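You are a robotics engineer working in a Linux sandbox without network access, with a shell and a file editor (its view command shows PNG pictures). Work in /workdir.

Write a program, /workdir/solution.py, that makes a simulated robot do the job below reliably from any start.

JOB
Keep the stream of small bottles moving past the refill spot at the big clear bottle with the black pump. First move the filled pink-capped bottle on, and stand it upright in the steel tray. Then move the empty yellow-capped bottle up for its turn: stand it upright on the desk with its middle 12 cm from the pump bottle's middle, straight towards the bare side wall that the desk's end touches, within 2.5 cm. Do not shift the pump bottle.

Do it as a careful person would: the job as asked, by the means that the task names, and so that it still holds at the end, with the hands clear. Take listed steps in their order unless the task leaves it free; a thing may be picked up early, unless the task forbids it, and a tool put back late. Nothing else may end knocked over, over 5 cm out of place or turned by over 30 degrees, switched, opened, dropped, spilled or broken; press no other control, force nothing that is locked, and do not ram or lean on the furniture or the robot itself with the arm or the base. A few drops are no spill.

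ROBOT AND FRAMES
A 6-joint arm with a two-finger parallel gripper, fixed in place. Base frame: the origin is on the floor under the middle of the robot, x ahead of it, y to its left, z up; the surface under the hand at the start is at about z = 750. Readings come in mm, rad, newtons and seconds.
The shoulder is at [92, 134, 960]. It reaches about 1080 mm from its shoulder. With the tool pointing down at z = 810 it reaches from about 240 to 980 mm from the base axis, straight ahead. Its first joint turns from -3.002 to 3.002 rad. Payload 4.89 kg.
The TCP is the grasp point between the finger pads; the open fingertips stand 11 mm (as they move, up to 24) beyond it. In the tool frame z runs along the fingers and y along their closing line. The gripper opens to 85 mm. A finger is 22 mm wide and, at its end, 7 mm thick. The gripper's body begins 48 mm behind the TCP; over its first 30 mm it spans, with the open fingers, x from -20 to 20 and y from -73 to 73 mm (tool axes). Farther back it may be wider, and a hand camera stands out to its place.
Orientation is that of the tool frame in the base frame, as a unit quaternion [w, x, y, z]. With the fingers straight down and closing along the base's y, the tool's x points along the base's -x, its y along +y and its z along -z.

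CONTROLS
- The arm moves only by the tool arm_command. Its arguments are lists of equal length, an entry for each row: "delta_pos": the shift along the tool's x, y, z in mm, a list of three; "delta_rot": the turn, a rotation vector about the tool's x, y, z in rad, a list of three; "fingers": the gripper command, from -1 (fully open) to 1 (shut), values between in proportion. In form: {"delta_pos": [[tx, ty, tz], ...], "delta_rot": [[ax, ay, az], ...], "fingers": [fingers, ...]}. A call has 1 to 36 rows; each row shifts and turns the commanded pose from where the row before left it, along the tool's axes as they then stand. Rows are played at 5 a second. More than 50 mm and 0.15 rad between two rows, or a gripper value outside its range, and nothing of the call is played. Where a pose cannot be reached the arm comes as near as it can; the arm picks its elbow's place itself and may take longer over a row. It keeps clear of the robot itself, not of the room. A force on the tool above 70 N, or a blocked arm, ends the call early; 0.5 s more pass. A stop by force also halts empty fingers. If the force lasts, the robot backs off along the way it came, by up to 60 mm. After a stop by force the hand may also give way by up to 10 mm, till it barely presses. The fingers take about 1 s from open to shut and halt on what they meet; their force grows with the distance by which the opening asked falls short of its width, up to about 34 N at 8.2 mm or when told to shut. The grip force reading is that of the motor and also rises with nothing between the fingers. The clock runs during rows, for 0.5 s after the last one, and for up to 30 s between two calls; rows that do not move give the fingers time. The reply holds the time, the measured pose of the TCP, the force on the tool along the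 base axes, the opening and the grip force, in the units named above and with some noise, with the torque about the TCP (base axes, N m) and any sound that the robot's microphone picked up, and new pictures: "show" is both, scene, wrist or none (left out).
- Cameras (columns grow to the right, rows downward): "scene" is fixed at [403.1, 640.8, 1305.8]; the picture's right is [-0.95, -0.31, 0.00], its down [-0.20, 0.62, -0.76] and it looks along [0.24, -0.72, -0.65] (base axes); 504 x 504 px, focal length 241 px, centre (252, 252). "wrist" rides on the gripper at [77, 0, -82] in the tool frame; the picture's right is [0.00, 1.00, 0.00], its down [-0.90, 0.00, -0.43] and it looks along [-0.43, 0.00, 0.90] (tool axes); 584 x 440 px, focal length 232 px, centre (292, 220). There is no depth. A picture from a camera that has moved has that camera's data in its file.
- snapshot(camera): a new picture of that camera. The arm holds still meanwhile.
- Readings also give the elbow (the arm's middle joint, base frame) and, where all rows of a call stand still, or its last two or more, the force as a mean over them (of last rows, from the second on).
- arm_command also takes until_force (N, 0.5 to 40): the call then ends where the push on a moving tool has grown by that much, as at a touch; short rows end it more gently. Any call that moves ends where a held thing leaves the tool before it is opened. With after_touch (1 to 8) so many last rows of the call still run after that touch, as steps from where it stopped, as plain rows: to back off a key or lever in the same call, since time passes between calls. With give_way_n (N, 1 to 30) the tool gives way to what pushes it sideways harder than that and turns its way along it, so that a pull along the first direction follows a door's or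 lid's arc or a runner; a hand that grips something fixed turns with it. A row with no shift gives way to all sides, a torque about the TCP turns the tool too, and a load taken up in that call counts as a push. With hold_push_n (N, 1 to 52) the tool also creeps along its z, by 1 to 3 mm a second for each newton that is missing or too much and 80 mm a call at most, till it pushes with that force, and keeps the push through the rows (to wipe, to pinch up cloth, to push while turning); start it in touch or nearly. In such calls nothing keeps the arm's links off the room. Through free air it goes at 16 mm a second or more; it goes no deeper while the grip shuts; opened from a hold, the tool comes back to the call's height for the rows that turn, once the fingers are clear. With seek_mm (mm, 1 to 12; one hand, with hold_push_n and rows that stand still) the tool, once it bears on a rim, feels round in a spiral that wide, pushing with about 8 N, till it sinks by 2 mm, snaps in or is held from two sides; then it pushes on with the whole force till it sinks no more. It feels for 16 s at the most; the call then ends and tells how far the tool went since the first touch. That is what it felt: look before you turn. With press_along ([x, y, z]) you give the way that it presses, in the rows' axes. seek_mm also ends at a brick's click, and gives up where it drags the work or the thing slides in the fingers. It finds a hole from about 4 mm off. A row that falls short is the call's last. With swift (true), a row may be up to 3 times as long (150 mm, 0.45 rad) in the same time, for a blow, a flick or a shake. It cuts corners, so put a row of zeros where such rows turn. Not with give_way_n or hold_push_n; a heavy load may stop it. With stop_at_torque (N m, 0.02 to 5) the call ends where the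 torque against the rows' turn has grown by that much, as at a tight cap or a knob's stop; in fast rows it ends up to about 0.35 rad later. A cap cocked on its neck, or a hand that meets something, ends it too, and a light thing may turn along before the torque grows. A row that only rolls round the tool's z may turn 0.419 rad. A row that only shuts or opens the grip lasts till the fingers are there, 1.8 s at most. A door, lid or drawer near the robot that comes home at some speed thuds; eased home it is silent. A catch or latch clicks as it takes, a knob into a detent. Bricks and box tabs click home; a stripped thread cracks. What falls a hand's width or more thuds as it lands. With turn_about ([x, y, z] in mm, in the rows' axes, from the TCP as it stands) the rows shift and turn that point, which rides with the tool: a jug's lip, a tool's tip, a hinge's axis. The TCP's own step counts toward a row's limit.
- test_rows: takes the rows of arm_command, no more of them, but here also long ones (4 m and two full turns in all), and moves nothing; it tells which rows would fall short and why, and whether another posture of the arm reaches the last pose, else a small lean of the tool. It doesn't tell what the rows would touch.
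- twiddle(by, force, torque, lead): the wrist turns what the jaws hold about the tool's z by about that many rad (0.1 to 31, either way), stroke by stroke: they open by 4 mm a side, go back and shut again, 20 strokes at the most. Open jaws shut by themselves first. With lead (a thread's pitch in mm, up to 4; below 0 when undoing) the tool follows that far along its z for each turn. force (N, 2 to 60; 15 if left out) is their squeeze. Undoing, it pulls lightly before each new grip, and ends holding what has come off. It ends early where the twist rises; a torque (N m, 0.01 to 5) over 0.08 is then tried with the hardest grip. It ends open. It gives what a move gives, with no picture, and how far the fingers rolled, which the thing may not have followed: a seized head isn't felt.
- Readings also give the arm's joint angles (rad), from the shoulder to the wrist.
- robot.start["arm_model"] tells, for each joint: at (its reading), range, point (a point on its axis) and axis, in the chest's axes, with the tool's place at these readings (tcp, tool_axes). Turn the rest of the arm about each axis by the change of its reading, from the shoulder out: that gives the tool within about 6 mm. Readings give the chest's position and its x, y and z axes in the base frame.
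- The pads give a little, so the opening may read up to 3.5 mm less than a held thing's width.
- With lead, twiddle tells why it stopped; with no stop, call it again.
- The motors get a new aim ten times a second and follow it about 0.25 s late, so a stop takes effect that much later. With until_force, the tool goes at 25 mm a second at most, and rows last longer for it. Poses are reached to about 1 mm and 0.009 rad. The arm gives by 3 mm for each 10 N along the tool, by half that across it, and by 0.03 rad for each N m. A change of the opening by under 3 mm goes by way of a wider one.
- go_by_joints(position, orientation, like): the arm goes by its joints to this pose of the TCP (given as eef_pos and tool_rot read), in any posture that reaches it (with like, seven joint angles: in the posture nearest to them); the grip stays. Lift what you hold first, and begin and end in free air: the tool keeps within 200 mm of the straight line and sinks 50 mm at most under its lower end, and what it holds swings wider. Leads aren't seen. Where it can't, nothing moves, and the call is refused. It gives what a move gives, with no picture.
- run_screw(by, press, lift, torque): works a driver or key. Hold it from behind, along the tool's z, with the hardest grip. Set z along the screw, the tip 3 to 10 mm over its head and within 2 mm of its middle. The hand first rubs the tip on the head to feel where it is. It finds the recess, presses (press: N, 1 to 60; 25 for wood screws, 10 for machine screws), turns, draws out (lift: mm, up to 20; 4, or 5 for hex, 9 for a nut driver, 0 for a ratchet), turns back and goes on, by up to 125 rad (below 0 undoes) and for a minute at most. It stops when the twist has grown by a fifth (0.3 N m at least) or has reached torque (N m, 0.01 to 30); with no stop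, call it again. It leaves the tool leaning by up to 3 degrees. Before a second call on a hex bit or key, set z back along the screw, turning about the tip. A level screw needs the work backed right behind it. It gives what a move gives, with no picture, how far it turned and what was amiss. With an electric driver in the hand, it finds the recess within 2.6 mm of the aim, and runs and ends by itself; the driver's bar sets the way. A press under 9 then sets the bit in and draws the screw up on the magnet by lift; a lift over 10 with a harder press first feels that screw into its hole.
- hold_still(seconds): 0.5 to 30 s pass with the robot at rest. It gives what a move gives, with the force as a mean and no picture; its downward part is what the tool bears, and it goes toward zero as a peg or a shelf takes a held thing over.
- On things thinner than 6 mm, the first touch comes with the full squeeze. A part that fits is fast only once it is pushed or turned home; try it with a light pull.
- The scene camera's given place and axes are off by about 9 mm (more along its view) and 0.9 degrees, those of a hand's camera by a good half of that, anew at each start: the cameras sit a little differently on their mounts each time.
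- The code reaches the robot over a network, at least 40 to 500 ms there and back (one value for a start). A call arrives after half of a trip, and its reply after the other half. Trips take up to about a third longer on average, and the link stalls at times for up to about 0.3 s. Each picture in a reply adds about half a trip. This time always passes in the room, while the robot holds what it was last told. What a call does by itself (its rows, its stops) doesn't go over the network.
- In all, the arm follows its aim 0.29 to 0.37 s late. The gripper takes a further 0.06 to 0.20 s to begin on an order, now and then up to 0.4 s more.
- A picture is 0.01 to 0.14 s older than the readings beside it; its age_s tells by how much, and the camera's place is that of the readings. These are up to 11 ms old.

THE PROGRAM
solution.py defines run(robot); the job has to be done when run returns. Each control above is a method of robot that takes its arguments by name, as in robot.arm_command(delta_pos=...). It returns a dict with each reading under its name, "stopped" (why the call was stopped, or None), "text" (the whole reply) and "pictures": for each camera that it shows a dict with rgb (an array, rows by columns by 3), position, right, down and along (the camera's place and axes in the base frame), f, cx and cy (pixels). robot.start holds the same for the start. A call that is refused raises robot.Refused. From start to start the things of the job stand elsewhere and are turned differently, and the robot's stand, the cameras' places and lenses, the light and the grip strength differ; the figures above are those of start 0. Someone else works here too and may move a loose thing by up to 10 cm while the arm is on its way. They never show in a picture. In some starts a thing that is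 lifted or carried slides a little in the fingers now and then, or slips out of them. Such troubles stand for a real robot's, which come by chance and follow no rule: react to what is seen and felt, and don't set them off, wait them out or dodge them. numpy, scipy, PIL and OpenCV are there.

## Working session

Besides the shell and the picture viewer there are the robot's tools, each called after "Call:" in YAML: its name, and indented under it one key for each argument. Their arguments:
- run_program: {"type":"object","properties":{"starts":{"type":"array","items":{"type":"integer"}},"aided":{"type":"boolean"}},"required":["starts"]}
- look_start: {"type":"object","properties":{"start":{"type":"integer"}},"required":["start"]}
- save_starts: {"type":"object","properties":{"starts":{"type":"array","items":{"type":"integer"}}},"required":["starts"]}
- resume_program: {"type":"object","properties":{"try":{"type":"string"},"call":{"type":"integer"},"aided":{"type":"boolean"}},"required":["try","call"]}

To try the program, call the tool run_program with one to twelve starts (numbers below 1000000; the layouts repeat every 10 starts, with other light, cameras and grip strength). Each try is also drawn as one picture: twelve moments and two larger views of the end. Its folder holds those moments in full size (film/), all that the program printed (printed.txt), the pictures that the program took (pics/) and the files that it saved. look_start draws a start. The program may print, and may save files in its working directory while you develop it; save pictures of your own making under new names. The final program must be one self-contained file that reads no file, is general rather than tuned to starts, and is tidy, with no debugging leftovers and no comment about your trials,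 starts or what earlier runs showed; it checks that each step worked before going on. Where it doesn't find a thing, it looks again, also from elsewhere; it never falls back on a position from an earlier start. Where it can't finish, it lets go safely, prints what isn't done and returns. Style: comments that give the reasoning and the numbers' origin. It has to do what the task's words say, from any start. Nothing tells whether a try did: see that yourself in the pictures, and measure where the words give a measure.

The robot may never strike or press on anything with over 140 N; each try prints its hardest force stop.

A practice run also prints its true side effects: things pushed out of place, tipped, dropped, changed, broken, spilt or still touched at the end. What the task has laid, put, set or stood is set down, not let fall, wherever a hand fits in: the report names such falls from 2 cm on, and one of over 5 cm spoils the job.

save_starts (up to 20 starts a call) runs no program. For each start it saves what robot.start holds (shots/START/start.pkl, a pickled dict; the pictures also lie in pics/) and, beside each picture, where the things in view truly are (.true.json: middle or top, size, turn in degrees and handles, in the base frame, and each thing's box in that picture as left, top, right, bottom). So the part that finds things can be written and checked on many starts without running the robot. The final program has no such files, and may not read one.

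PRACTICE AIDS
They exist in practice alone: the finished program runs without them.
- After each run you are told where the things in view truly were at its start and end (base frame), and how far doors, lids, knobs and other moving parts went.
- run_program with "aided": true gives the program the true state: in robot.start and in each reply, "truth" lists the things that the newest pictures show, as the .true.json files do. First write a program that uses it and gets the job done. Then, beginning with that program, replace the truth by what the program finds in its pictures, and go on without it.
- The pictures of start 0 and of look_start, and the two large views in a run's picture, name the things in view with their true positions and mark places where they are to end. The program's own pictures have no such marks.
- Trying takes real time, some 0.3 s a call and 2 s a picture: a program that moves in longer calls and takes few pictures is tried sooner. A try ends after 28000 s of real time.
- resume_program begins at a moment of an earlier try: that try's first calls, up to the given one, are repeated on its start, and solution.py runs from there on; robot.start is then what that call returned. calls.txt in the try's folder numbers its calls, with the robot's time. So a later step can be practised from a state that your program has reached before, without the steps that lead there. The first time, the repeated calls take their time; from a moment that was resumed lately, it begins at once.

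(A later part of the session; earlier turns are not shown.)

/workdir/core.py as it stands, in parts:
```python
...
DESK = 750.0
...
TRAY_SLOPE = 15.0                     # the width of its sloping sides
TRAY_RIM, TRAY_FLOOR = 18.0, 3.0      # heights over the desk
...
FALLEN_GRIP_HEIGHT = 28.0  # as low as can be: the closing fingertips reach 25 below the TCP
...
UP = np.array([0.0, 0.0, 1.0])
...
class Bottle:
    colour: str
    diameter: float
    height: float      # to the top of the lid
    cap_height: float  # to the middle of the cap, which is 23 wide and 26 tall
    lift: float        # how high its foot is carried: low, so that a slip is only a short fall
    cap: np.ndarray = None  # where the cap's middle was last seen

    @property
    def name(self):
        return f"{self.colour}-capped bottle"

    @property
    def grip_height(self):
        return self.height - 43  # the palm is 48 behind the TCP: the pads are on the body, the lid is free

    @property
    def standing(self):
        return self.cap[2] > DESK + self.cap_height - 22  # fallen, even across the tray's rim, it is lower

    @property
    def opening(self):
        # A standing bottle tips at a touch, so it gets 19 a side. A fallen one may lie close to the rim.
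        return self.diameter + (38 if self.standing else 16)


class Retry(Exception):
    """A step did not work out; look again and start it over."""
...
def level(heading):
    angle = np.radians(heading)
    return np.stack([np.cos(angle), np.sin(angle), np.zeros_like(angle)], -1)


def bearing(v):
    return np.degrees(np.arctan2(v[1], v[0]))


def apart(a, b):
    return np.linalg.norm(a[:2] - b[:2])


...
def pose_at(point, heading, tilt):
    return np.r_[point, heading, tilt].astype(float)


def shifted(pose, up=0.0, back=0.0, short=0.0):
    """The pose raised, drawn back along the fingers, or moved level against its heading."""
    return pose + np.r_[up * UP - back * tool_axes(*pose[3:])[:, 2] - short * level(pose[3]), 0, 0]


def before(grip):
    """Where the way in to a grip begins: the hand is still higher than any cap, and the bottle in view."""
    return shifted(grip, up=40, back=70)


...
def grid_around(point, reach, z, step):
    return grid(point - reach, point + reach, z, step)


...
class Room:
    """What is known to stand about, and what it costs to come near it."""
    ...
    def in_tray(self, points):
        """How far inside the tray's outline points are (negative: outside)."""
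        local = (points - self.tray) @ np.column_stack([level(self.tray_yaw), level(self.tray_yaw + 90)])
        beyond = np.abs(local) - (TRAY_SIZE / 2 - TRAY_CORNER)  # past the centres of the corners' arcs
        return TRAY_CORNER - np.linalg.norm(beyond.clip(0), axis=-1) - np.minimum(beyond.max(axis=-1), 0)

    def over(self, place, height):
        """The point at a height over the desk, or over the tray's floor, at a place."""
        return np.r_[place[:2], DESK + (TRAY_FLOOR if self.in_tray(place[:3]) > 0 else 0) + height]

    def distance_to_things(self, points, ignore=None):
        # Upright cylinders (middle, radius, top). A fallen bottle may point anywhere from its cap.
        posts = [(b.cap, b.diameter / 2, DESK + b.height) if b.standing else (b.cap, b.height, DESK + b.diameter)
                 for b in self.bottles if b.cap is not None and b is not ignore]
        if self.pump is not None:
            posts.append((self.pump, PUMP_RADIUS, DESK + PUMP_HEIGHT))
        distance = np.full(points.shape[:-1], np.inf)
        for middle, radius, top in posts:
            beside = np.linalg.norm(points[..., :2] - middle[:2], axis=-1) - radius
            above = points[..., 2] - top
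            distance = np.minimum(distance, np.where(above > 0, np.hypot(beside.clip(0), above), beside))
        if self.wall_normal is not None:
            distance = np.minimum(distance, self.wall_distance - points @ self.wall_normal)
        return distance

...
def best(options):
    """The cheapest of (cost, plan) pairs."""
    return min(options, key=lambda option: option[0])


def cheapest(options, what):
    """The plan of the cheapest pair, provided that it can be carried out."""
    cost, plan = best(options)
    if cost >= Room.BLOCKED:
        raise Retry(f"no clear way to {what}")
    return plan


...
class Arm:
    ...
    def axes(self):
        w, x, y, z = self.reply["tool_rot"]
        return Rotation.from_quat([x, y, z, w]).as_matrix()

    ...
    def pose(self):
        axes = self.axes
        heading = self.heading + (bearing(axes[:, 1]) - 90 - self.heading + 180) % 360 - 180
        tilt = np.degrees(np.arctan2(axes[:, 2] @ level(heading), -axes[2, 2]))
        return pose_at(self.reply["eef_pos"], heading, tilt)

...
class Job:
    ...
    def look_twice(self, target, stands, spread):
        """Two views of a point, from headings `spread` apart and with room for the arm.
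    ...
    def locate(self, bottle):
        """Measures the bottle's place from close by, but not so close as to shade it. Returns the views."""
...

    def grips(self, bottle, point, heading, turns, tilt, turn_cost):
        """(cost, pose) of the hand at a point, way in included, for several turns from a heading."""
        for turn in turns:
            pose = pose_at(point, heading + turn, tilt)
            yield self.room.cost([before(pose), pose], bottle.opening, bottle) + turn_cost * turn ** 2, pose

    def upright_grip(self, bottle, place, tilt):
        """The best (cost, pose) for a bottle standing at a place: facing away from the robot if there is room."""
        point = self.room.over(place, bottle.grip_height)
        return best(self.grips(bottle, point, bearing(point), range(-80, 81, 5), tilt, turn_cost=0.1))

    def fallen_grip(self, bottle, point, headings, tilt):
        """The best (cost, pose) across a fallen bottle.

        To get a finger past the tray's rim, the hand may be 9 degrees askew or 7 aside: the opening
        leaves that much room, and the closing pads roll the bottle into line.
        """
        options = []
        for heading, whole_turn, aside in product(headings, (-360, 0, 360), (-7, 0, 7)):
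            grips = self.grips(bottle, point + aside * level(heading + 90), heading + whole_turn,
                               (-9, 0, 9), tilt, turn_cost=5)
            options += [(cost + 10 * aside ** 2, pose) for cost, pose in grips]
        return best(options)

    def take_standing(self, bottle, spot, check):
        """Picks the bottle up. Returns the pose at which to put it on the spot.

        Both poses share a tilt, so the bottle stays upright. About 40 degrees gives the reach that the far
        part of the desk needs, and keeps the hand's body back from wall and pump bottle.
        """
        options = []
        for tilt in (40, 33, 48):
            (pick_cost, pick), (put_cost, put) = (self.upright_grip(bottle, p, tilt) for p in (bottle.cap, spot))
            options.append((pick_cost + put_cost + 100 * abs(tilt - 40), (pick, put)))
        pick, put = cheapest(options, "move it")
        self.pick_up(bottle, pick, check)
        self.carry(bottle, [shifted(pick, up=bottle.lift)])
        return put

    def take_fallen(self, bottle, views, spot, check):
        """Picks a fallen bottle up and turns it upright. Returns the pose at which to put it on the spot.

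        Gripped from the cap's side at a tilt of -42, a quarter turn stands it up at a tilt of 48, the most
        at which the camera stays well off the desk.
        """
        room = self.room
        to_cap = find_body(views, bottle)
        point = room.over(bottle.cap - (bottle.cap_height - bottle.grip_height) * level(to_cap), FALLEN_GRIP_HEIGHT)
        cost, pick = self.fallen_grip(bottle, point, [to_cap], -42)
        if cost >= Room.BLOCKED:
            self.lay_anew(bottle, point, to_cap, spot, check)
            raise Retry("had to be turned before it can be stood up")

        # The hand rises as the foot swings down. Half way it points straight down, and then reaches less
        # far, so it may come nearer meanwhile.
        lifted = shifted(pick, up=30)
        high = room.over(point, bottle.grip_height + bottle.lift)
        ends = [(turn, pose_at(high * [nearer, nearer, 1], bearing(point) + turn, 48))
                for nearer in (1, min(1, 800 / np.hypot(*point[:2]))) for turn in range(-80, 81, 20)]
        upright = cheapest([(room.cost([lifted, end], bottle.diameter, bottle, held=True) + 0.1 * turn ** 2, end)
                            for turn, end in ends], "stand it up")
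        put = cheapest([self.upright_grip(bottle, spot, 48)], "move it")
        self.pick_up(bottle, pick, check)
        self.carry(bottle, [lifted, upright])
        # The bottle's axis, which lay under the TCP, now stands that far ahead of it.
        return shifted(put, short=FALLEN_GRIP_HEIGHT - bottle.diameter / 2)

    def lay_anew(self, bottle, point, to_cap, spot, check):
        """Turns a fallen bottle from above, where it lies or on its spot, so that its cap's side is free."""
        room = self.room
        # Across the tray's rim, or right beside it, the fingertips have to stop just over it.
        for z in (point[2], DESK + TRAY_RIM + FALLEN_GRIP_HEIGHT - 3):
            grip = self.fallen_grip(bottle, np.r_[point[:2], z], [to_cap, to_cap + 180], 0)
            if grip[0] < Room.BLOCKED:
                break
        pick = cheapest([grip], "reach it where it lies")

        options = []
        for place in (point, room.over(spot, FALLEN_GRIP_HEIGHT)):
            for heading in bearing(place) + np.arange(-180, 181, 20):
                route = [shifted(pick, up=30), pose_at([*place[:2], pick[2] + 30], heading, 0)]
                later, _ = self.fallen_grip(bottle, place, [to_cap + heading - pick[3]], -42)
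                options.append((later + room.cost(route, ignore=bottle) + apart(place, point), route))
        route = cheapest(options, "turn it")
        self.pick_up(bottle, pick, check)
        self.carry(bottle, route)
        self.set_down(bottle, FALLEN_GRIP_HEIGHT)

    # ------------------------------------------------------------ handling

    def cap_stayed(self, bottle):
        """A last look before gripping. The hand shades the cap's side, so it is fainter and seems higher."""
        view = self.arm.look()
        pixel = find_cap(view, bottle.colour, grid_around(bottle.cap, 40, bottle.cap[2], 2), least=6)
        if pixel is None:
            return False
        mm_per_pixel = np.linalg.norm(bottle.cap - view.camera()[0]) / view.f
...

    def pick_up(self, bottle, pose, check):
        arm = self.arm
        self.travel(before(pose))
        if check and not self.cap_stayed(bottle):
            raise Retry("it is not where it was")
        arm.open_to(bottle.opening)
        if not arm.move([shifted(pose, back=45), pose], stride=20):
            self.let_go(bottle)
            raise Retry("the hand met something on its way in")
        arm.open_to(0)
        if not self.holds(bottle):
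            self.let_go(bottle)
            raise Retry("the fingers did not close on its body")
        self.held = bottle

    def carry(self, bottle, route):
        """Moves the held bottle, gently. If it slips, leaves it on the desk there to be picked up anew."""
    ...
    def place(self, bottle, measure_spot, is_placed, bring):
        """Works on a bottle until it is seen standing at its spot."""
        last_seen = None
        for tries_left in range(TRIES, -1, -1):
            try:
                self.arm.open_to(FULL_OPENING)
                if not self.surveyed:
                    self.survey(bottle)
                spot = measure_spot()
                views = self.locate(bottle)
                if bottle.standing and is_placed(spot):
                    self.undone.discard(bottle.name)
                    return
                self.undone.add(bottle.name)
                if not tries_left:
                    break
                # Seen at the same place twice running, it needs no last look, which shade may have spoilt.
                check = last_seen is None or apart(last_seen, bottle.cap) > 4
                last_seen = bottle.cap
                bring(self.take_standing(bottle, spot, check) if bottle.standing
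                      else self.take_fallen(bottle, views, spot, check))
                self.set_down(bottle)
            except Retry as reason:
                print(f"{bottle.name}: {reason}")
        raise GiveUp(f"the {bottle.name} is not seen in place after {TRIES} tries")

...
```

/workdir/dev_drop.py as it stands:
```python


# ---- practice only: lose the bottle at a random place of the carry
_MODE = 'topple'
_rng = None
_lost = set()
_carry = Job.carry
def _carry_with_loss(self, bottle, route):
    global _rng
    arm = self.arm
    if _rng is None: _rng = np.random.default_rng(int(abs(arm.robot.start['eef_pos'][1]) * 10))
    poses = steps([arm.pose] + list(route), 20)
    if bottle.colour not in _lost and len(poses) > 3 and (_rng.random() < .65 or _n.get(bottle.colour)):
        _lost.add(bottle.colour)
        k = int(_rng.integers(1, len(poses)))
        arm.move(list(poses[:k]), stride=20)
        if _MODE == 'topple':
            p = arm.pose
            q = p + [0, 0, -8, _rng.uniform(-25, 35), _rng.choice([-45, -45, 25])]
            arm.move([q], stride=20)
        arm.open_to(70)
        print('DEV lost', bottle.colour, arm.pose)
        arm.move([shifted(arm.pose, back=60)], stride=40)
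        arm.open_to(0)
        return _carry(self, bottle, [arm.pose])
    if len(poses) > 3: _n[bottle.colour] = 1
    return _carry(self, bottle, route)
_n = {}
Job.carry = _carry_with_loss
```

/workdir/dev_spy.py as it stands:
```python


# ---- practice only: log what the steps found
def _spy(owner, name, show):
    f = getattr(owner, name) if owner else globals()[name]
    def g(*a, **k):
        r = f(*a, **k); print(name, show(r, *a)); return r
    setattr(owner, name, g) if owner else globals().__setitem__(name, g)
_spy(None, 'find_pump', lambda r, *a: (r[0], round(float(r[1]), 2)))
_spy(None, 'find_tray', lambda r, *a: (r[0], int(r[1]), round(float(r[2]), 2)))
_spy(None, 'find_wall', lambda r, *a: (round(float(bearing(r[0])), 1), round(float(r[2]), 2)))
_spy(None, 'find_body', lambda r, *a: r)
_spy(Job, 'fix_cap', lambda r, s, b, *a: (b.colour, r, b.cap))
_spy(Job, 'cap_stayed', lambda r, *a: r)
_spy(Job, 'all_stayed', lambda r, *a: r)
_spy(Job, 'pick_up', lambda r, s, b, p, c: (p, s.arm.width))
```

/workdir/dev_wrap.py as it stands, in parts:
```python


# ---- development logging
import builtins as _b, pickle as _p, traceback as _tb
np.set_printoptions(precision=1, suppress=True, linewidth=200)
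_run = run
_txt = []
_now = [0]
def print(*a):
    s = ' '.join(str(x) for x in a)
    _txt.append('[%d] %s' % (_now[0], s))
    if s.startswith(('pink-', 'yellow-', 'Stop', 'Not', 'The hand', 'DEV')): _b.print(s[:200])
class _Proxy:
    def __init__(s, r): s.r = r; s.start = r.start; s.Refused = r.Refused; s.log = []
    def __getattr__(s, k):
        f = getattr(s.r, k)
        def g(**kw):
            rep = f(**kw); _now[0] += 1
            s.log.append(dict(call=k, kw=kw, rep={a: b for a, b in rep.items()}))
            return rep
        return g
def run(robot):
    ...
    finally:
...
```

View /workdir/runs/014_start72/film.png

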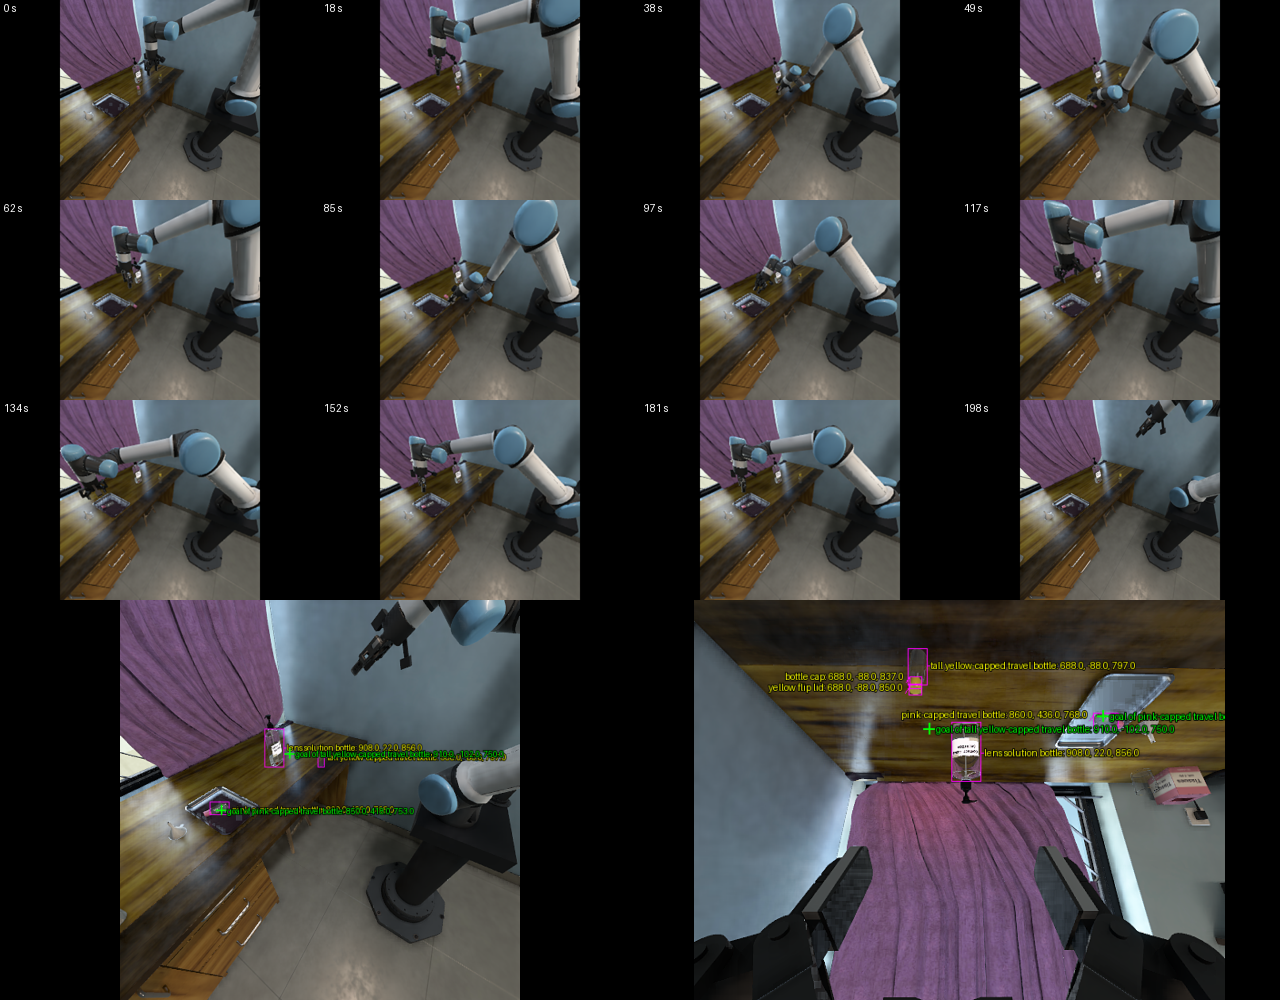

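```bash
cd /workdir && cp core.py core_v4.py && python - <<'EOF'
s=open('core.py').read()
def rep(a,b):
    global s
    assert s.count(a)==1,(s.count(a),a)
    s=s.replace(a,b)
rep('''    cap: np.ndarray = None  # where the cap's middle was last seen
''','''    cap: np.ndarray = None   # where the cap's middle was last seen
    home: np.ndarray = None  # and where first: a place known to be free, and on the desk
''')
rep('''        # A standing bottle tips at a touch, so it gets 19 a side. A fallen one may lie close to the rim.
        return self.diameter + (38 if self.standing else 16)
''','''        return self.diameter + 38  # a standing bottle tips at a touch, so it gets 19 a side
''')
rep('''    def distance_to_things(self, points, ignore=None):
''','''    def on_rim(self, bottle, point, to_cap):
        """Whether a fallen bottle, gripped at this point, lies across the tray's rim, and so not level."""
        along = np.linspace(0, bottle.height, 10) - bottle.grip_height
        inside = self.in_tray(point + along[:, None] * level(to_cap))
        return inside.max() > -3 and inside.min() < TRAY_SLOPE

    def distance_to_things(self, points, ignore=None):
''')
a=s.index("    def grips(self, bottle, point"); b=s.index("    def take_standing(")
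s=s[:a]+'''    def upright_grip(self, bottle, place, tilt):
        """The best (cost, pose) for a bottle standing at a place: facing away from the robot if there is room."""
        point = self.room.over(place, bottle.grip_height)
        poses = {turn: pose_at(point, bearing(point) + turn, tilt) for turn in range(-80, 81, 5)}
        return best((self.room.cost([before(pose), pose], bottle.opening, bottle) + 0.1 * turn ** 2, pose)
                    for turn, pose in poses.items())

    def fallen_grip(self, bottle, point, headings, tilts, loosely=True):
        """The best (cost, (pose, opening)) across a fallen bottle.

        To reach it, or to get a finger past the tray's rim, the hand may be loosely set, up to 30 degrees
        askew or 7 aside: the closing pads turn and roll the bottle into line.
        """
        offsets = product(range(-30, 31, 10), (-7, 0, 7)) if loosely else [(0, 0)]
        options = []
        for heading, tilt, (askew, aside) in product(headings, tilts, offsets):
            facing = bearing(point) + wrapped(heading + askew - bearing(point))
            pose = pose_at(point + aside * level(facing + 90), facing, tilt)
            opening = bottle.diameter + 16 + 1.1 * abs(askew)  # 8 a side, and what it takes up askew
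            cost = self.room.cost([before(pose), pose], opening, bottle)
            options.append((cost + 5 * askew ** 2 + 10 * aside ** 2 + 10 * abs(tilt), (pose, opening)))
        return best(options)

'''+s[b:]
rep('''        self.pick_up(bottle, pick, check)
        self.carry(bottle, [shifted(pick, up=bottle.lift)])
''','''        self.pick_up(bottle, pick, bottle.opening, check)
        self.carry(bottle, [shifted(pick, up=bottle.lift)])
''')
rep('''        cost, pick = self.fallen_grip(bottle, point, [to_cap], -42)
        if cost >= Room.BLOCKED:
            self.lay_anew(bottle, point, to_cap, spot, check)
            raise Retry("had to be turned before it can be stood up")
''','''        cost, (pick, opening) = self.fallen_grip(bottle, point, [to_cap], [-42])
        if cost >= Room.BLOCKED or room.on_rim(bottle, point, to_cap):
            self.lay_anew(bottle, point, to_cap, spot, check)
            raise Retry("had to be laid anew before it can be stood up")
''')
rep('''        self.pick_up(bottle, pick, check)
        self.carry(bottle, [lifted, upright])
''','''        self.pick_up(bottle, pick, opening, check)
        self.carry(bottle, [lifted, upright])
''')
a=s.index("    def lay_anew("); b=s.index("    # ------------------------------------------------------------ handling")
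s=s[:a]+'''    def lay_anew(self, bottle, point, to_cap, spot, check):
        """Lays a fallen bottle level, at the nearest place where the hand can get to its cap's side."""
        room = self.room
        # Across the tray's rim, or right beside it, the fingertips have to stop just over it.
        for z in (point[2], DESK + TRAY_RIM + FALLEN_GRIP_HEIGHT - 3):
            grip = self.fallen_grip(bottle, np.r_[point[:2], z], [to_cap, to_cap + 180], [0, 20, 40])
            if grip[0] < Room.BLOCKED:
                break
        pick, opening = cheapest([grip], "reach it where it lies")

        lifted = shifted(pick, up=30)
        cap_side = 180 * round((to_cap - pick[3]) / 180)  # once gripped, it is in line with the hand
        options = []
        for place in [point, *np.linspace(spot, bottle.home, 5)]:
            place = room.over(place, FALLEN_GRIP_HEIGHT)
            for heading in bearing(place) + np.arange(-180, 181, 20):
                if not room.on_rim(bottle, place, heading + cap_side):
                    route = [lifted, pose_at([*place[:2], lifted[2]], heading, pick[4])]
                    later, _ = self.fallen_grip(bottle, place, [heading + cap_side], [-42], loosely=False)
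                    options.append((later + room.cost(route, ignore=bottle) + 3 * apart(place, point), route))
        route = cheapest(options, "lay it anew")
        self.pick_up(bottle, pick, opening, check)
        self.carry(bottle, route)
        self.set_down(bottle, FALLEN_GRIP_HEIGHT)

'''+s[b:]
rep('''    def pick_up(self, bottle, pose, check):''','''    def pick_up(self, bottle, pose, opening, check):''')
rep('''        arm.open_to(bottle.opening)
''','''        arm.open_to(opening)
''')
rep('''def apart(a, b):''','''def wrapped(angle):
    return (angle + 180) % 360 - 180


def apart(a, b):''')
rep('''        heading = self.heading + (bearing(axes[:, 1]) - 90 - self.heading + 180) % 360 - 180
''','''        heading = self.heading + wrapped(bearing(axes[:, 1]) - 90 - self.heading)
''')
rep('''                views = self.locate(bottle)
''','''                views = self.locate(bottle)
                if bottle.home is None:
                    bottle.home = bottle.cap
''')
open('core.py','w').write(s)
t=open('dev_spy.py').read().replace("lambda r, s, b, p, c: (p, s.arm.width)","lambda r, s, b, p, *a: (p, a[0], s.arm.width)")
open('dev_spy.py','w').write(t)
EOF
cat > dev_cover.py <<'EOF'
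import numpy as np, sys, importlib, collections
core=importlib.import_module(sys.argv[1]); globals().update({k:v for k,v in vars(core).items() if not k.startswith('__')})
np.set_printoptions(precision=0,suppress=True,linewidth=200)
LAY=[([858,-277],[600,-497],600),([886,-96],[697,-203],600),([908,22],[688,-88],550),([940,-46],[653,-80],550),([858,-259],[584,-384],600),
     ([972,-46],[743,-220],550),([908,-79],[699,-253],650),([958,-270],[696,-291],600),([858,-86],[663,-371],550),([990,-146],[778,-419],650)]
class FakeArm:
    def __init__(s): s.pose=np.array([560,18,1017,0,0.]); s.width=85
    def move(s,route,stride=40,**o): s.pose=np.array(route[-1]); return True
    def open_to(s,w): s.width=w
    def look(s): return None
class J(Job):
    def __init__(s,pump,yellow,wall):
        class R: start=None
        super().__init__(R); s.arm=FakeArm(); pump=np.array(pump,float)
        r=s.room; r.pump=np.r_[pump,750.]; r.tray=np.r_[pump+[-58,396],768.]; r.tray_yaw=0; r.wall_normal=np.array([0,-1,0.]); r.wall_distance=wall-50
        s.pink.cap=s.pink.home=np.r_[pump+[-158,166],826.]; s.yellow.cap=s.yellow.home=np.r_[yellow,839.]
    def pick_up(s,b,pose,*a):
        s.arm.pose=pose; s.side=180*round((s.to_cap-pose[3])/180); s.picks.append(pose)
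    def holds(s,b): return True
    def set_down(s,b,h=None):
        p=s.arm.pose; s.to_cap=p[3]+s.side; b.cap=np.r_[p[:2],750+b.diameter/2]+(b.cap_height-b.grip_height)*level(s.to_cap)
rng=np.random.default_rng(0); res=collections.Counter(); n=0
while n<int(sys.argv[2]):
    k=rng.integers(10); j=J(*LAY[k]); r=j.room; pink=rng.random()<.5
    b=j.pink if pink else j.yellow; spot=r.tray if pink else r.pump+120*r.wall_normal
    if not pink: j.pink.cap=np.r_[r.tray[:2],829.]
    t=min(1,rng.uniform(0,1.3)); foot=b.home*(1-t)+spot*t+np.r_[rng.normal(0,15,2),0]; j.to_cap=rng.uniform(-180,180)
    b.cap=np.r_[foot[:2],750+b.diameter/2]+(b.cap_height+10)*level(j.to_cap); cap0=b.cap.copy(); d0=j.to_cap
    if min(apart(b.cap,r.pump),apart(b.cap-40*level(d0),r.pump))<55: continue
    n+=1; j.picks=[]; core.find_body=lambda v,b: j.to_cap; out='loop'
    for i in range(3):
        try: j.look_twice(b.cap,[(230,25),(260,36),(340,30),(380,40),(340,52)],80); j.take_fallen(b,None,spot,False); out='ok%d'%i; break
        except Retry as e:
            if not str(e).startswith('had'): out=str(e); break
    res[b.colour,out]+=1
    if not out.startswith('ok') and len(sys.argv)>3: print(k,b.colour,cap0,round(d0),'r %.0f rel %.0f'%(np.hypot(*cap0[:2]),(d0-bearing(cap0)+180)%360-180),'pump %.0f'%apart(cap0,r.pump),'tray %.0f'%r.in_tray(cap0),out,*j.picks)
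for k in sorted(res): print(k,res[k])
EOF
(python dev_cover.py core_v4 200 > /tmp/c0.txt & python dev_cover.py core 200 v > /tmp/c1.txt; wait); cat /tmp/c0.txt; echo; cat /tmp/c1.txt
```

```text
('pink', 'no clear way to reach it where it lies') 12
('pink', 'ok0') 50
('pink', 'ok1') 36
('yellow', 'no clear way to reach it where it lies') 26
('yellow', 'no clear way to stand it up') 4
('yellow', 'no clear way to turn it') 5
('yellow', 'ok0') 44
('yellow', 'ok1') 23

0 yellow [ 646. -530.  768.] -135 r 835 rel -96 pump 330 tray -565 no clear way to lay it anew
0 yellow [ 855. -492.  768.] -31 r 986 rel -1 pump 215 tray -526 no clear way to lay it anew
6 yellow [ 819. -127.  768.] 136 r 828 rel 145 pump 102 tray -359 no clear way to stand it up
6 yellow [ 828. -145.  768.] 131 r 840 rel 141 pump 104 tray -377 no clear way to stand it up
9 yellow [1065. -250.  768.] 7 r 1094 rel 20 pump 128 tray -416 no clear way to lay it anew
0 yellow [ 885. -460.  768.] -22 r 998 rel 6 pump 185 tray -494 no clear way to lay it anew
0 yellow [ 834. -522.  768.] -43 r 983 rel -11 pump 246 tray -556 no clear way to lay it anew
0 yellow [ 837. -469.  768.] -16 r 959 rel 14 pump 193 tray -503 no clear way to lay it anew
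6 yellow [ 958. -114.  768.] 60 r 964 rel 67 pump 61 tray -346 no clear way to reach it where it lies
6 yellow [ 838. -139.  768.] 128 r 849 rel 137 pump 93 tray -371 no clear way to stand it up
('pink', 'ok0') 40
('pink', 'ok1') 58
('yellow', 'no clear way to lay it anew') 6
('yellow', 'no clear way to reach it where it lies') 1
('yellow', 'no clear way to stand it up') 3
('yellow', 'ok0') 50
('yellow', 'ok1') 42
```

```bash
cd /workdir && python - <<'EOF'
s=open('core.py').read()
def rep(a,b):
    global s
    assert s.count(a)==1,(s.count(a),a)
    s=s.replace(a,b)
rep('''    home: np.ndarray = None  # and where first: a place known to be free, and on the desk
''','''    home: np.ndarray = None  # and where first, which is a place on the desk
''')
a=s.index("        # The hand rises as the foot swings down."); b=s.index('''        put = cheapest([self.upright_grip(bottle, spot, 48)]''')
s=s[:a]+'''        # The hand rises as the foot swings down. Half way it points straight down, and then reaches less
        # far, so it may come nearer meanwhile; that also takes it away from the pump bottle.
        lifted = shifted(pick, up=30)
        high = room.over(point, bottle.grip_height + bottle.lift)
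        options = []
        for reach, turn in product((np.inf, 800, 720), range(-80, 81, 20)):
            nearer = min(1, reach / np.hypot(*point[:2]))
            end = pose_at(high * [nearer, nearer, 1], bearing(point) + turn, 48)
            cost = room.cost([lifted, end], bottle.diameter, bottle, held=True)
            options.append((cost + 0.1 * turn ** 2 + 3 * apart(end, point), end))
        upright = cheapest(options, "stand it up")
'''+s[b:]
a=s.index("        lifted = shifted(pick, up=30)\n        cap_side"); b=s.index('''        route = cheapest(options, "lay it anew")''')
s=s[:a]+'''        lifted = shifted(pick, up=30)
        cap_side = 180 * round((to_cap - pick[3]) / 180)  # once gripped, it is in line with the hand
        around = [p for p in grid_around(point, 250, DESK, 62.5).reshape(-1, 3) if room.is_desk(p, bottle.home)]
        options = []
        for place in [point, spot, *around]:
            place = room.over(place, FALLEN_GRIP_HEIGHT)
            there = np.r_[place[:2], lifted[2:]]
            way_cost = room.cost([lifted, there], ignore=bottle) + 3 * apart(place, point)
            for heading in bearing(place) + np.arange(-180, 181, 20):
                if way_cost < Room.BLOCKED and not room.on_rim(bottle, place, heading + cap_side):
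                    turned = pose_at(there[:3], heading, pick[4])
                    later, _ = self.fallen_grip(bottle, place, [heading + cap_side], [-42], loosely=False)
                    cost = way_cost + room.cost([there, turned], ignore=bottle) + later
                    options.append((cost, [lifted, there, turned]))
'''+s[b:]
rep('''    def on_rim(self, bottle, point, to_cap):''','''    def is_desk(self, place, known):
        """Whether there is free desk at a place: no nearer to its front edge than a known place on it,
        and not beyond the tray, where other things stand."""
        inward = np.cross(UP, self.wall_normal)
        return (place - known) @ inward >= 0 and (place - self.tray) @ self.wall_normal >= 0

    def on_rim(self, bottle, point, to_cap):''')
rep('''    cost, plan = best(options)
    if cost >= Room.BLOCKED:''','''    cost, plan = best([(Room.BLOCKED, None), *options])
    if cost >= Room.BLOCKED:''')
open('core.py','w').write(s)
EOF
time python dev_cover.py core 300 v
```

```text
7 pink [814. 193. 764.] 144 r 837 rel 130 pump 484 tray 18 no clear way to lay it anew
6 yellow [ 958. -114.  768.] 60 r 964 rel 67 pump 61 tray -346 no clear way to reach it where it lies
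0 yellow [ 961. -388.  768.] 5 r 1037 rel 27 pump 152 tray -425 no clear way to lay it anew
1 yellow [ 822. -101.  768.] 108 r 828 rel 115 pump 64 tray -316 no clear way to reach it where it lies
9 yellow [1045. -207.  768.] 32 r 1065 rel 43 pump 82 tray -372 no clear way to reach it where it lies
7 yellow [ 883. -273.  768.] 98 r 924 rel 115 pump 75 tray -314 no clear way to reach it where it lies
8 yellow [ 784. -101.  768.] 131 r 791 rel 138 pump 75 tray -326 no clear way to reach it where it lies
4 yellow [ 790. -314.  768.] 147 r 850 rel 169 pump 87 tray -366 no clear way to reach it where it lies
('pink', 'no clear way to lay it anew') 1
('pink', 'ok0') 67
('pink', 'ok1') 80
('yellow', 'no clear way to lay it anew') 1
('yellow', 'no clear way to reach it where it lies') 6
('yellow', 'ok0') 76
('yellow', 'ok1') 69
real	4m52.274s
user	4m47.854s
sys	0m0.168s
```

```bash
cd /workdir && python - <<'EOF'
import sys; sys.argv=['x','core','0']
exec(open('dev_cover.py').read())
for k,col,cap,d in ((7,'pink',[814,193,764.],144),(0,'yellow',[961,-388,768.],5)):
    j=J(*LAY[k]); b=getattr(j,col); b.cap=np.array(cap); j.to_cap=d; j.picks=[]; r=j.room
    if col=='yellow': j.pink.cap=np.r_[r.tray[:2],829.]
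    point=r.over(b.cap-(b.cap_height-b.grip_height)*level(d),28)
    c,(pick,op)=j.fallen_grip(b,point,[d,d+180],[0,20,40]); print(c,pick,op)
    lifted=shifted(pick,up=30); print(r.cost([lifted],ignore=b), r.cost([lifted],b.diameter,ignore=b))
    print([p[:2] for p in grid_around(point, 250, DESK, 62.5).reshape(-1, 3) if r.is_desk(p, b.home)][:40])
EOF
```

```text
5482.0 [838. 183. 781. 174.   0.] 77.0
0.0 0.0
[array([837., -74.]), array([837., -12.]), array([837.,  51.]), array([837., 113.]), array([900., -74.]), array([900., -12.]), array([900.,  51.]), array([900., 113.]), array([962., -74.]), array([962., -12.]), array([962.,  51.]), array([962., 113.]), array([1025.,  -74.]), array([1025.,  -12.]), array([1025.,   51.]), array([1025.,  113.])]
2578.7043597046536 [ 933. -398.  778.    5.   40.] 51.0
1456.926568750605 1122.3691790587322
[array([ 682., -641.]), array([ 682., -578.]), array([ 682., -516.]), array([ 682., -453.]), array([ 682., -391.]), array([ 682., -328.]), array([ 682., -266.]), array([ 682., -203.]), array([ 745., -641.]), array([ 745., -578.]), array([ 745., -516.]), array([ 745., -453.]), array([ 745., -391.]), array([ 745., -328.]), array([ 745., -266.]), array([ 745., -203.]), array([ 807., -641.]), array([ 807., -578.]), array([ 807., -516.]), array([ 807., -453.]), array([ 807., -391.]), array([ 807., -328.]), array([ 807., -266.]), array([ 807., -203.]), array([ 870., -641.]), array([ 870., -578.]), array([ 870., -516.]), array([ 870., -453.]), array([ 870., -391.]), array([ 870., -328.]), array([ 870., -266.]), array([ 870., -203.]), array([ 932., -641.]), array([ 932., -578.]), array([ 932., -516.]), array([ 932., -453.]), array([ 932., -391.]), array([ 932., -328.]), array([ 932., -266.]), array([ 932., -203.])]
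```

```bash
cd /workdir && python - <<'EOF'
import sys; sys.argv=['x','core','0']
exec(open('dev_cover.py').read())
for k,col,cap,d in ((7,'pink',[814,193,764.],144),):
    j=J(*LAY[k]); b=getattr(j,col); b.cap=np.array(cap); j.to_cap=d; j.picks=[]; r=j.room
    point=r.over(b.cap-(b.cap_height-b.grip_height)*level(d),28)
    c,(pick,op)=j.fallen_grip(b,point,[d,d+180],[0,20,40]); lifted=shifted(pick,up=30)
    for place in ([837,-12,778.],[900,126,781.]):
        place=np.array(place); there=np.r_[place[:2],lifted[2:]]
        print('way',r.cost([lifted,there],ignore=b))
        for h in bearing(place)+np.arange(-180,181,20):
            print(round(h), r.on_rim(b,place,h), round(j.fallen_grip(b,place,[h],[-42],loosely=False)[0]), round(r.cost([there,pose_at(there[:3],h,0)],ignore=b)),end=' | ')
        print()
EOF
```

```text
way 2331468.4995742827
-181 False 819 757690 | -161 False 819 753777 | -141 False 819 749289 | -121 False 819 762995 | -101 False 819 758642 | -81 False 1546 753492 | -61 False 1949164 770985 | -41 False 9058638 766215 | -21 False 15078110 760284 | -1 False 16915421 784392 | 19 False 14449436 779631 | 39 False 7760782 773121 | 59 False 819 811542 | 79 False 819 809893 | 99 False 819 806547 | 119 False 819 909555 | 139 False 819 942013 | 159 False 819 1110553 | 179 False 819 3998599 | 
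way 758974.8164543344
-172 False 819 151590 | -152 False 819 0 | -132 False 819 0 | -112 False 819 0 | -92 False 819 0 | -72 False 506175 0 | -52 False 13007045 0 | -32 False 23166644 0 | -12 False 29442834 0 | 8 False 31472688 0 | 28 False 29122870 0 | 48 False 22478137 0 | 68 False 11954391 0 | 88 False 819 0 | 108 False 819 0 | 128 False 819 0 | 148 False 819 0 | 168 False 819 0 | 188 False 819 3353896 | 
```

```bash
cd /workdir && python - <<'EOF'
s=open('core.py').read()
def rep(a,b):
    global s
    assert s.count(a)==1,(s.count(a),a)
    s=s.replace(a,b)
rep('''            facing = bearing(point) + wrapped(heading + askew - bearing(point))
            pose = pose_at(point + aside * level(facing + 90), facing, tilt)
            opening = bottle.diameter + 16 + 1.1 * abs(askew)  # 8 a side, and what it takes up askew
            cost = self.room.cost([before(pose), pose], opening, bottle)
            options.append((cost + 5 * askew ** 2 + 10 * aside ** 2 + 10 * abs(tilt), (pose, opening)))
''','''            turn = wrapped(heading + askew - bearing(point))
            pose = pose_at(point + aside * level(heading + askew + 90), bearing(point) + turn, tilt)
            opening = bottle.diameter + 16 + 1.1 * abs(askew)  # 8 a side, and what it takes up askew
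            drawback = 5 * askew ** 2 + 10 * aside ** 2 + 10 * abs(tilt) + abs(turn)
            options.append((self.room.cost([before(pose), pose], opening, bottle) + drawback, (pose, opening)))
''')
open('core.py','w').write(s)
t=open('dev_drop.py').read()
# drop late on the way, near the goal, where reach is short
t2=t.replace("k = int(_rng.integers(1, len(poses)))","k = len(poses) - int(_rng.integers(0, 3))").replace("(_rng.random() < .65 or _n.get(bottle.colour))","(_rng.random() < .25 or _n.get(bottle.colour))").replace("_rng.choice([-45, -45, 25])","_rng.choice([-45, 20, 20])")
open('dev_drop_far.py','w').write(t2)
EOF
cat core.py dev_drop_far.py dev_spy.py dev_wrap.py > solution.py && python -c "import ast;ast.parse(open('solution.py').read())"
```

```text
(no output)
```

Call:
run_program:
  starts: [72,75,77,79,80,83]
  aided: true

```text
start 72: the program ran to its end; ended at 178 s after 99 calls; force stops 0; side effects: none; picture: runs/015_start72/film.png
truly, at the start (base frame, mm): pink-capped travel bottle middle [750.0, 188.0, 790.0], turned -90.0 degrees; steel tray top [850.0, 418.0, 753.0], turned -2.0 degrees; tall yellow-capped travel bottle middle [688.0, -88.0, 797.0], turned 161.0 degrees; desk top top [910.0, 30.0, 750.0], turned -90.0 degrees; lens solution bottle middle [908.0, 22.0, 856.0], turned -83.0 degrees; pink flip lid middle [750.0, 188.0, 837.0], turned to -0.0 degrees (shut 0.0, open 150.0); bottle cap middle [750.0, 188.0, 824.0], turned -90.0 degrees; yellow flip lid middle [688.0, -88.0, 850.0], turned to -0.0 degrees (shut 0.0, open 150.0); bottle cap middle [688.0, -88.0, 837.0], turned 161.0 degrees; pump head middle [908.0, 24.0, 998.0], slid to -0.0 (shut 0.0, open 13.0); screw pump middle [908.0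, 22.0, 865.0], turned -83.0 degrees; steel tray middle [850.0, 418.0, 759.0], turned 0.0 degrees
truly, at the end (base frame, mm): pink-capped travel bottle middle [830.0, 406.0, 794.0], turned -87.0 degrees; steel tray top [850.0, 418.0, 753.0], turned -2.0 degrees; tall yellow-capped travel bottle middle [906.0, -101.0, 797.0], turned 14.0 degrees; desk top top [910.0, 30.0, 750.0], turned -90.0 degrees; lens solution bottle middle [908.0, 22.0, 856.0], turned -83.0 degrees
truly, parts that move: pink flip lid turns from 0 (shut) to 150 (open) degrees: -0 at the start, -0 to -0 on the way, -0 at the end; yellow flip lid turns from 0 (shut) to 150 (open) degrees: -0 at the start, -0 to -0 on the way, -0 at the end; pump head slides from 0 (shut) to 13 (open) mm: -0 at the start, -0 to -0 on the way, -0 at the end; top desk drawer slides from 0 (shut) to 390 (open) mm: 0 at the start, 0 to 0 on the way, 0 at the end
DEV lost pink [814.4 401.2 827.4  19.2  60.1]
pink-capped bottle: it slipped out of the fingers
DEV lost yellow [873.7 -98.5 827.9  -6.1  60.1]
yellow-capped bottle: it slipped out of the fingers

start 75: the program ran to its end; ended at 168 s after 99 calls; force stops 0; side effects: none; picture: runs/015_start75/film.png
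truly, at the start (base frame, mm): pink-capped travel bottle middle [814.0, 120.0, 790.0], turned -90.0 degrees; steel tray top [914.0, 350.0, 753.0], turned -2.0 degrees; tall yellow-capped travel bottle middle [743.0, -220.0, 797.0], turned 61.0 degrees; desk top top [910.0, 30.0, 750.0], turned -90.0 degrees; lens solution bottle middle [972.0, -46.0, 856.0], turned -83.0 degrees; pink flip lid middle [814.0, 120.0, 837.0], turned to -0.0 degrees (shut 0.0, open 150.0); bottle cap middle [814.0, 120.0, 824.0], turned -90.0 degrees
truly, at the end (base frame, mm): pink-capped travel bottle middle [915.0, 346.0, 794.0], turned -96.0 degrees; steel tray top [914.0, 350.0, 753.0], turned -2.0 degrees; tall yellow-capped travel bottle middle [965.0, -169.0, 797.0], turned -75.0 degrees; desk top top [910.0, 30.0, 750.0], turned -90.0 degrees; lens solution bottle middle [972.0, -46.0, 856.0], turned -83.0 degrees
truly, parts that move: pink flip lid turns from 0 (shut) to 150 (open) degrees: -0 at the start, -0 to -0 on the way, -0 at the end; yellow flip lid turns from 0 (shut) to 150 (open) degrees: -0 at the start, -0 to -0 on the way, -0 at the end; pump head slides from 0 (shut) to 13 (open) mm: -0 at the start, -0 to -0 on the way, -0 at the end
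DEV lost pink [898.6 343.  827.6  13.3  60. ]
pink-capped bottle: it slipped out of the fingers
DEV lost yellow [ 972.8 -165.3  826.3   58.8   60. ]
yellow-capped bottle: it slipped out of the fingers

start 77: the program ran to its end; ended at 222 s after 111 calls; force stops 0; side effects: none; picture: runs/015_start77/film.png
truly, at the start (base frame, mm): pink-capped travel bottle middle [800.0, -104.0, 790.0], turned -90.0 degrees; steel tray top [900.0, 126.0, 753.0], turned -2.0 degrees; tall yellow-capped travel bottle middle [696.0, -291.0, 797.0], turned 42.0 degrees; desk top top [960.0, -20.0, 750.0], turned -90.0 degrees; lens solution bottle middle [958.0, -270.0, 856.0], turned -83.0 degrees; yellow flip lid middle [696.0, -291.0, 850.0], turned to -0.0 degrees (shut 0.0, open 150.0); bottle cap middle [696.0, -291.0, 837.0], turned 42.0 degrees; bottle cap middle [800.0, -104.0, 824.0], turned -90.0 degrees
truly, at the end (base frame, mm): pink-capped travel bottle middle [808.0, 106.0, 794.0], turned -77.0 degrees; steel tray top [900.0, 126.0, 753.0], turned -2.0 degrees; tall yellow-capped travel bottle middle [951.0, -392.0, 797.0], turned -97.0 degrees; desk top top [960.0, -20.0, 750.0], turned -90.0 degrees; lens solution bottle middle [958.0, -270.0, 856.0], turned -83.0 degrees
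truly, parts that move: yellow flip lid turns from 0 (shut) to 150 (open) degrees: -0 at the start, -0 to -0 on the way, -0 at the end; pink flip lid turns from 0 (shut) to 150 (open) degrees: -0 at the start, -0 to -0 on the way, -0 at the end; pump head slides from 0 (shut) to 13 (open) mm: -0 at the start, -0 to -0 on the way, -0 at the end
DEV lost pink [791.9 106.8 825.   -4.1  60.2]
pink-capped bottle: it slipped out of the fingers
DEV lost yellow [ 943.5 -389.8  828.6   -9.1   60.2]
yellow-capped bottle: it slipped out of the fingers

start 79: the program ran to its end; ended at 248 s after 136 calls; force stops 0; side effects: none; picture: runs/015_start79/film.png
truly, at the start (base frame, mm): pink-capped travel bottle middle [832.0, 20.0, 790.0], turned -90.0 degrees; steel tray top [932.0, 250.0, 753.0], turned -2.0 degrees; tall yellow-capped travel bottle middle [778.0, -419.0, 797.0], turned -121.0 degrees; desk top top [960.0, -70.0, 750.0], turned -90.0 degrees; lens solution bottle middle [990.0, -146.0, 856.0], turned -83.0 degrees; pink flip lid middle [832.0, 20.0, 837.0], turned to -0.0 degrees (shut 0.0, open 150.0); bottle cap middle [832.0, 20.0, 824.0], turned -90.0 degrees; yellow flip lid middle [778.0, -419.0, 850.0], turned to -0.0 degrees (shut 0.0, open 150.0); bottle cap middle [778.0, -419.0, 837.0], turned -121.0 degrees; pump head middle [990.0, -144.0, 998.0], slid to -0.0 (shut 0.0, open 13.0); screw pump middle [990.0, -146.0, 865.0], turned -83.0 degrees
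truly, at the end (base frame, mm): pink-capped travel bottle middle [932.0, 244.0, 794.0], turned -125.0 degrees; steel tray top [932.0, 249.0, 753.0], turned -2.0 degrees; tall yellow-capped travel bottle middle [990.0, -266.0, 797.0], turned 125.0 degrees; desk top top [960.0, -70.0, 750.0], turned -90.0 degrees; lens solution bottle middle [990.0, -146.0, 856.0], turned -83.0 degrees
truly, parts that move: pink flip lid turns from 0 (shut) to 150 (open) degrees: -0 at the start, -0 to -0 on the way, -0 at the end; yellow flip lid turns from 0 (shut) to 150 (open) degrees: -0 at the start, -0 to -0 on the way, -0 at the end; pump head slides from 0 (shut) to 13 (open) mm: -0 at the start, -0 to -0 on the way, -0 at the end; top desk drawer slides from 0 (shut) to 390 (open) mm: 0 at the start, 0 to 0 on the way, 0 at the end
DEV lost pink [826.5 178.1 826.4  20.5  -5. ]
pink-capped bottle: it slipped out of the fingers
pink-capped bottle: had to be laid anew before it can be stood up
DEV lost yellow [ 970.  -266.   827.2   32.3   59.9]
yellow-capped bottle: it slipped out of the fingers

start 80: the program ran to its end; ended at 247 s after 138 calls; force stops 0; side effects: none; picture: runs/015_start80/film.png
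truly, at the start (base frame, mm): pink-capped travel bottle middle [700.0, -111.0, 790.0], turned -90.0 degrees; steel tray top [800.0, 119.0, 753.0], turned -2.0 degrees; tall yellow-capped travel bottle middle [600.0, -497.0, 797.0], turned -79.0 degrees; desk top top [860.0, -20.0, 750.0], turned -90.0 degrees; lens solution bottle middle [858.0, -277.0, 856.0], turned -83.0 degrees; pink flip lid middle [700.0, -111.0, 837.0], turned to -0.0 degrees (shut 0.0, open 150.0); bottle cap middle [700.0, -111.0, 824.0], turned -90.0 degrees; pump head middle [858.0, -275.0, 998.0], slid to -0.0 (shut 0.0, open 13.0); screw pump middle [858.0, -277.0, 865.0], turned -83.0 degrees; yellow flip lid middle [600.0, -497.0, 850.0], turned to -0.0 degrees (shut 0.0, open 150.0); bottle cap middle [600.0, -497.0, 837.0], turned -79.0 degrees; steel tray middle [800.0, 119.0, 759.0], turned 0.0 degrees
truly, at the end (base frame, mm): pink-capped travel bottle middle [802.0, 119.0, 794.0], turned -31.0 degrees; steel tray top [800.0, 119.0, 753.0], turned -2.0 degrees; tall yellow-capped travel bottle middle [858.0, -395.0, 797.0], turned -2.0 degrees; desk top top [860.0, -20.0, 750.0], turned -90.0 degrees; lens solution bottle middle [858.0, -277.0, 856.0], turned -83.0 degrees; pump head middle [858.0, -275.0, 998.0], slid to -0.0 (shut 0.0, open 13.0); screw pump middle [858.0, -277.0, 865.0], turned -83.0 degrees
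truly, parts that move: pink flip lid turns from 0 (shut) to 150 (open) degrees: -0 at the start, -0 to -0 on the way, -0 at the end; pump head slides from 0 (shut) to 13 (open) mm: -0 at the start, -0 to -0 on the way, -0 at the end; yellow flip lid turns from 0 (shut) to 150 (open) degrees: -0 at the start, -0 to -0 on the way, -0 at the end
DEV lost pink [804.  118.5 826.7  10.2  -5.3]
pink-capped bottle: it slipped out of the fingers
pink-capped bottle: had to be laid anew before it can be stood up
DEV lost yellow [ 818.4 -396.6  825.8   21.9   59.9]
yellow-capped bottle: it slipped out of the fingers

start 83: the program ran to its end; ended at 282 s after 154 calls; force stops 0; side effects: none; picture: runs/015_start83/film.png
truly, at the start (base frame, mm): pink-capped travel bottle middle [782.0, 120.0, 790.0], turned -90.0 degrees; steel tray top [882.0, 350.0, 753.0], turned -2.0 degrees; tall yellow-capped travel bottle middle [653.0, -80.0, 797.0], turned 124.0 degrees; desk top top [910.0, 30.0, 750.0], turned -90.0 degrees; lens solution bottle middle [940.0, -46.0, 856.0], turned -83.0 degrees
truly, at the end (base frame, mm): pink-capped travel bottle middle [882.0, 348.0, 794.0], turned -33.0 degrees; steel tray top [882.0, 350.0, 753.0], turned -2.0 degrees; tall yellow-capped travel bottle middle [941.0, -168.0, 797.0], turned -137.0 degrees; desk top top [910.0, 30.0, 750.0], turned -90.0 degrees; lens solution bottle middle [940.0, -46.0, 856.0], turned -83.0 degrees
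truly, parts that move: yellow flip lid turns from 0 (shut) to 150 (open) degrees: -0 at the start, -0 to -0 on the way, -0 at the end; pink flip lid turns from 0 (shut) to 150 (open) degrees: -0 at the start, -0 to -0 on the way, -0 at the end; pump head slides from 0 (shut) to 13 (open) mm: -0 at the start, -0 to -0 on the way, -0 at the end; top desk drawer slides from 0 (shut) to 390 (open) mm: 0 at the start, 0 to 0 on the way, 0 at the end
DEV lost pink [878.5 344.9 826.9  16.1  -5.2]
pink-capped bottle: it slipped out of the fingers
pink-capped bottle: had to be laid anew before it can be stood up
DEV lost yellow [ 787.4 -150.2  827.4   10.9   -4.7]
yellow-capped bottle: it slipped out of the fingers
yellow-capped bottle: had to be laid anew before it can be stood up
```

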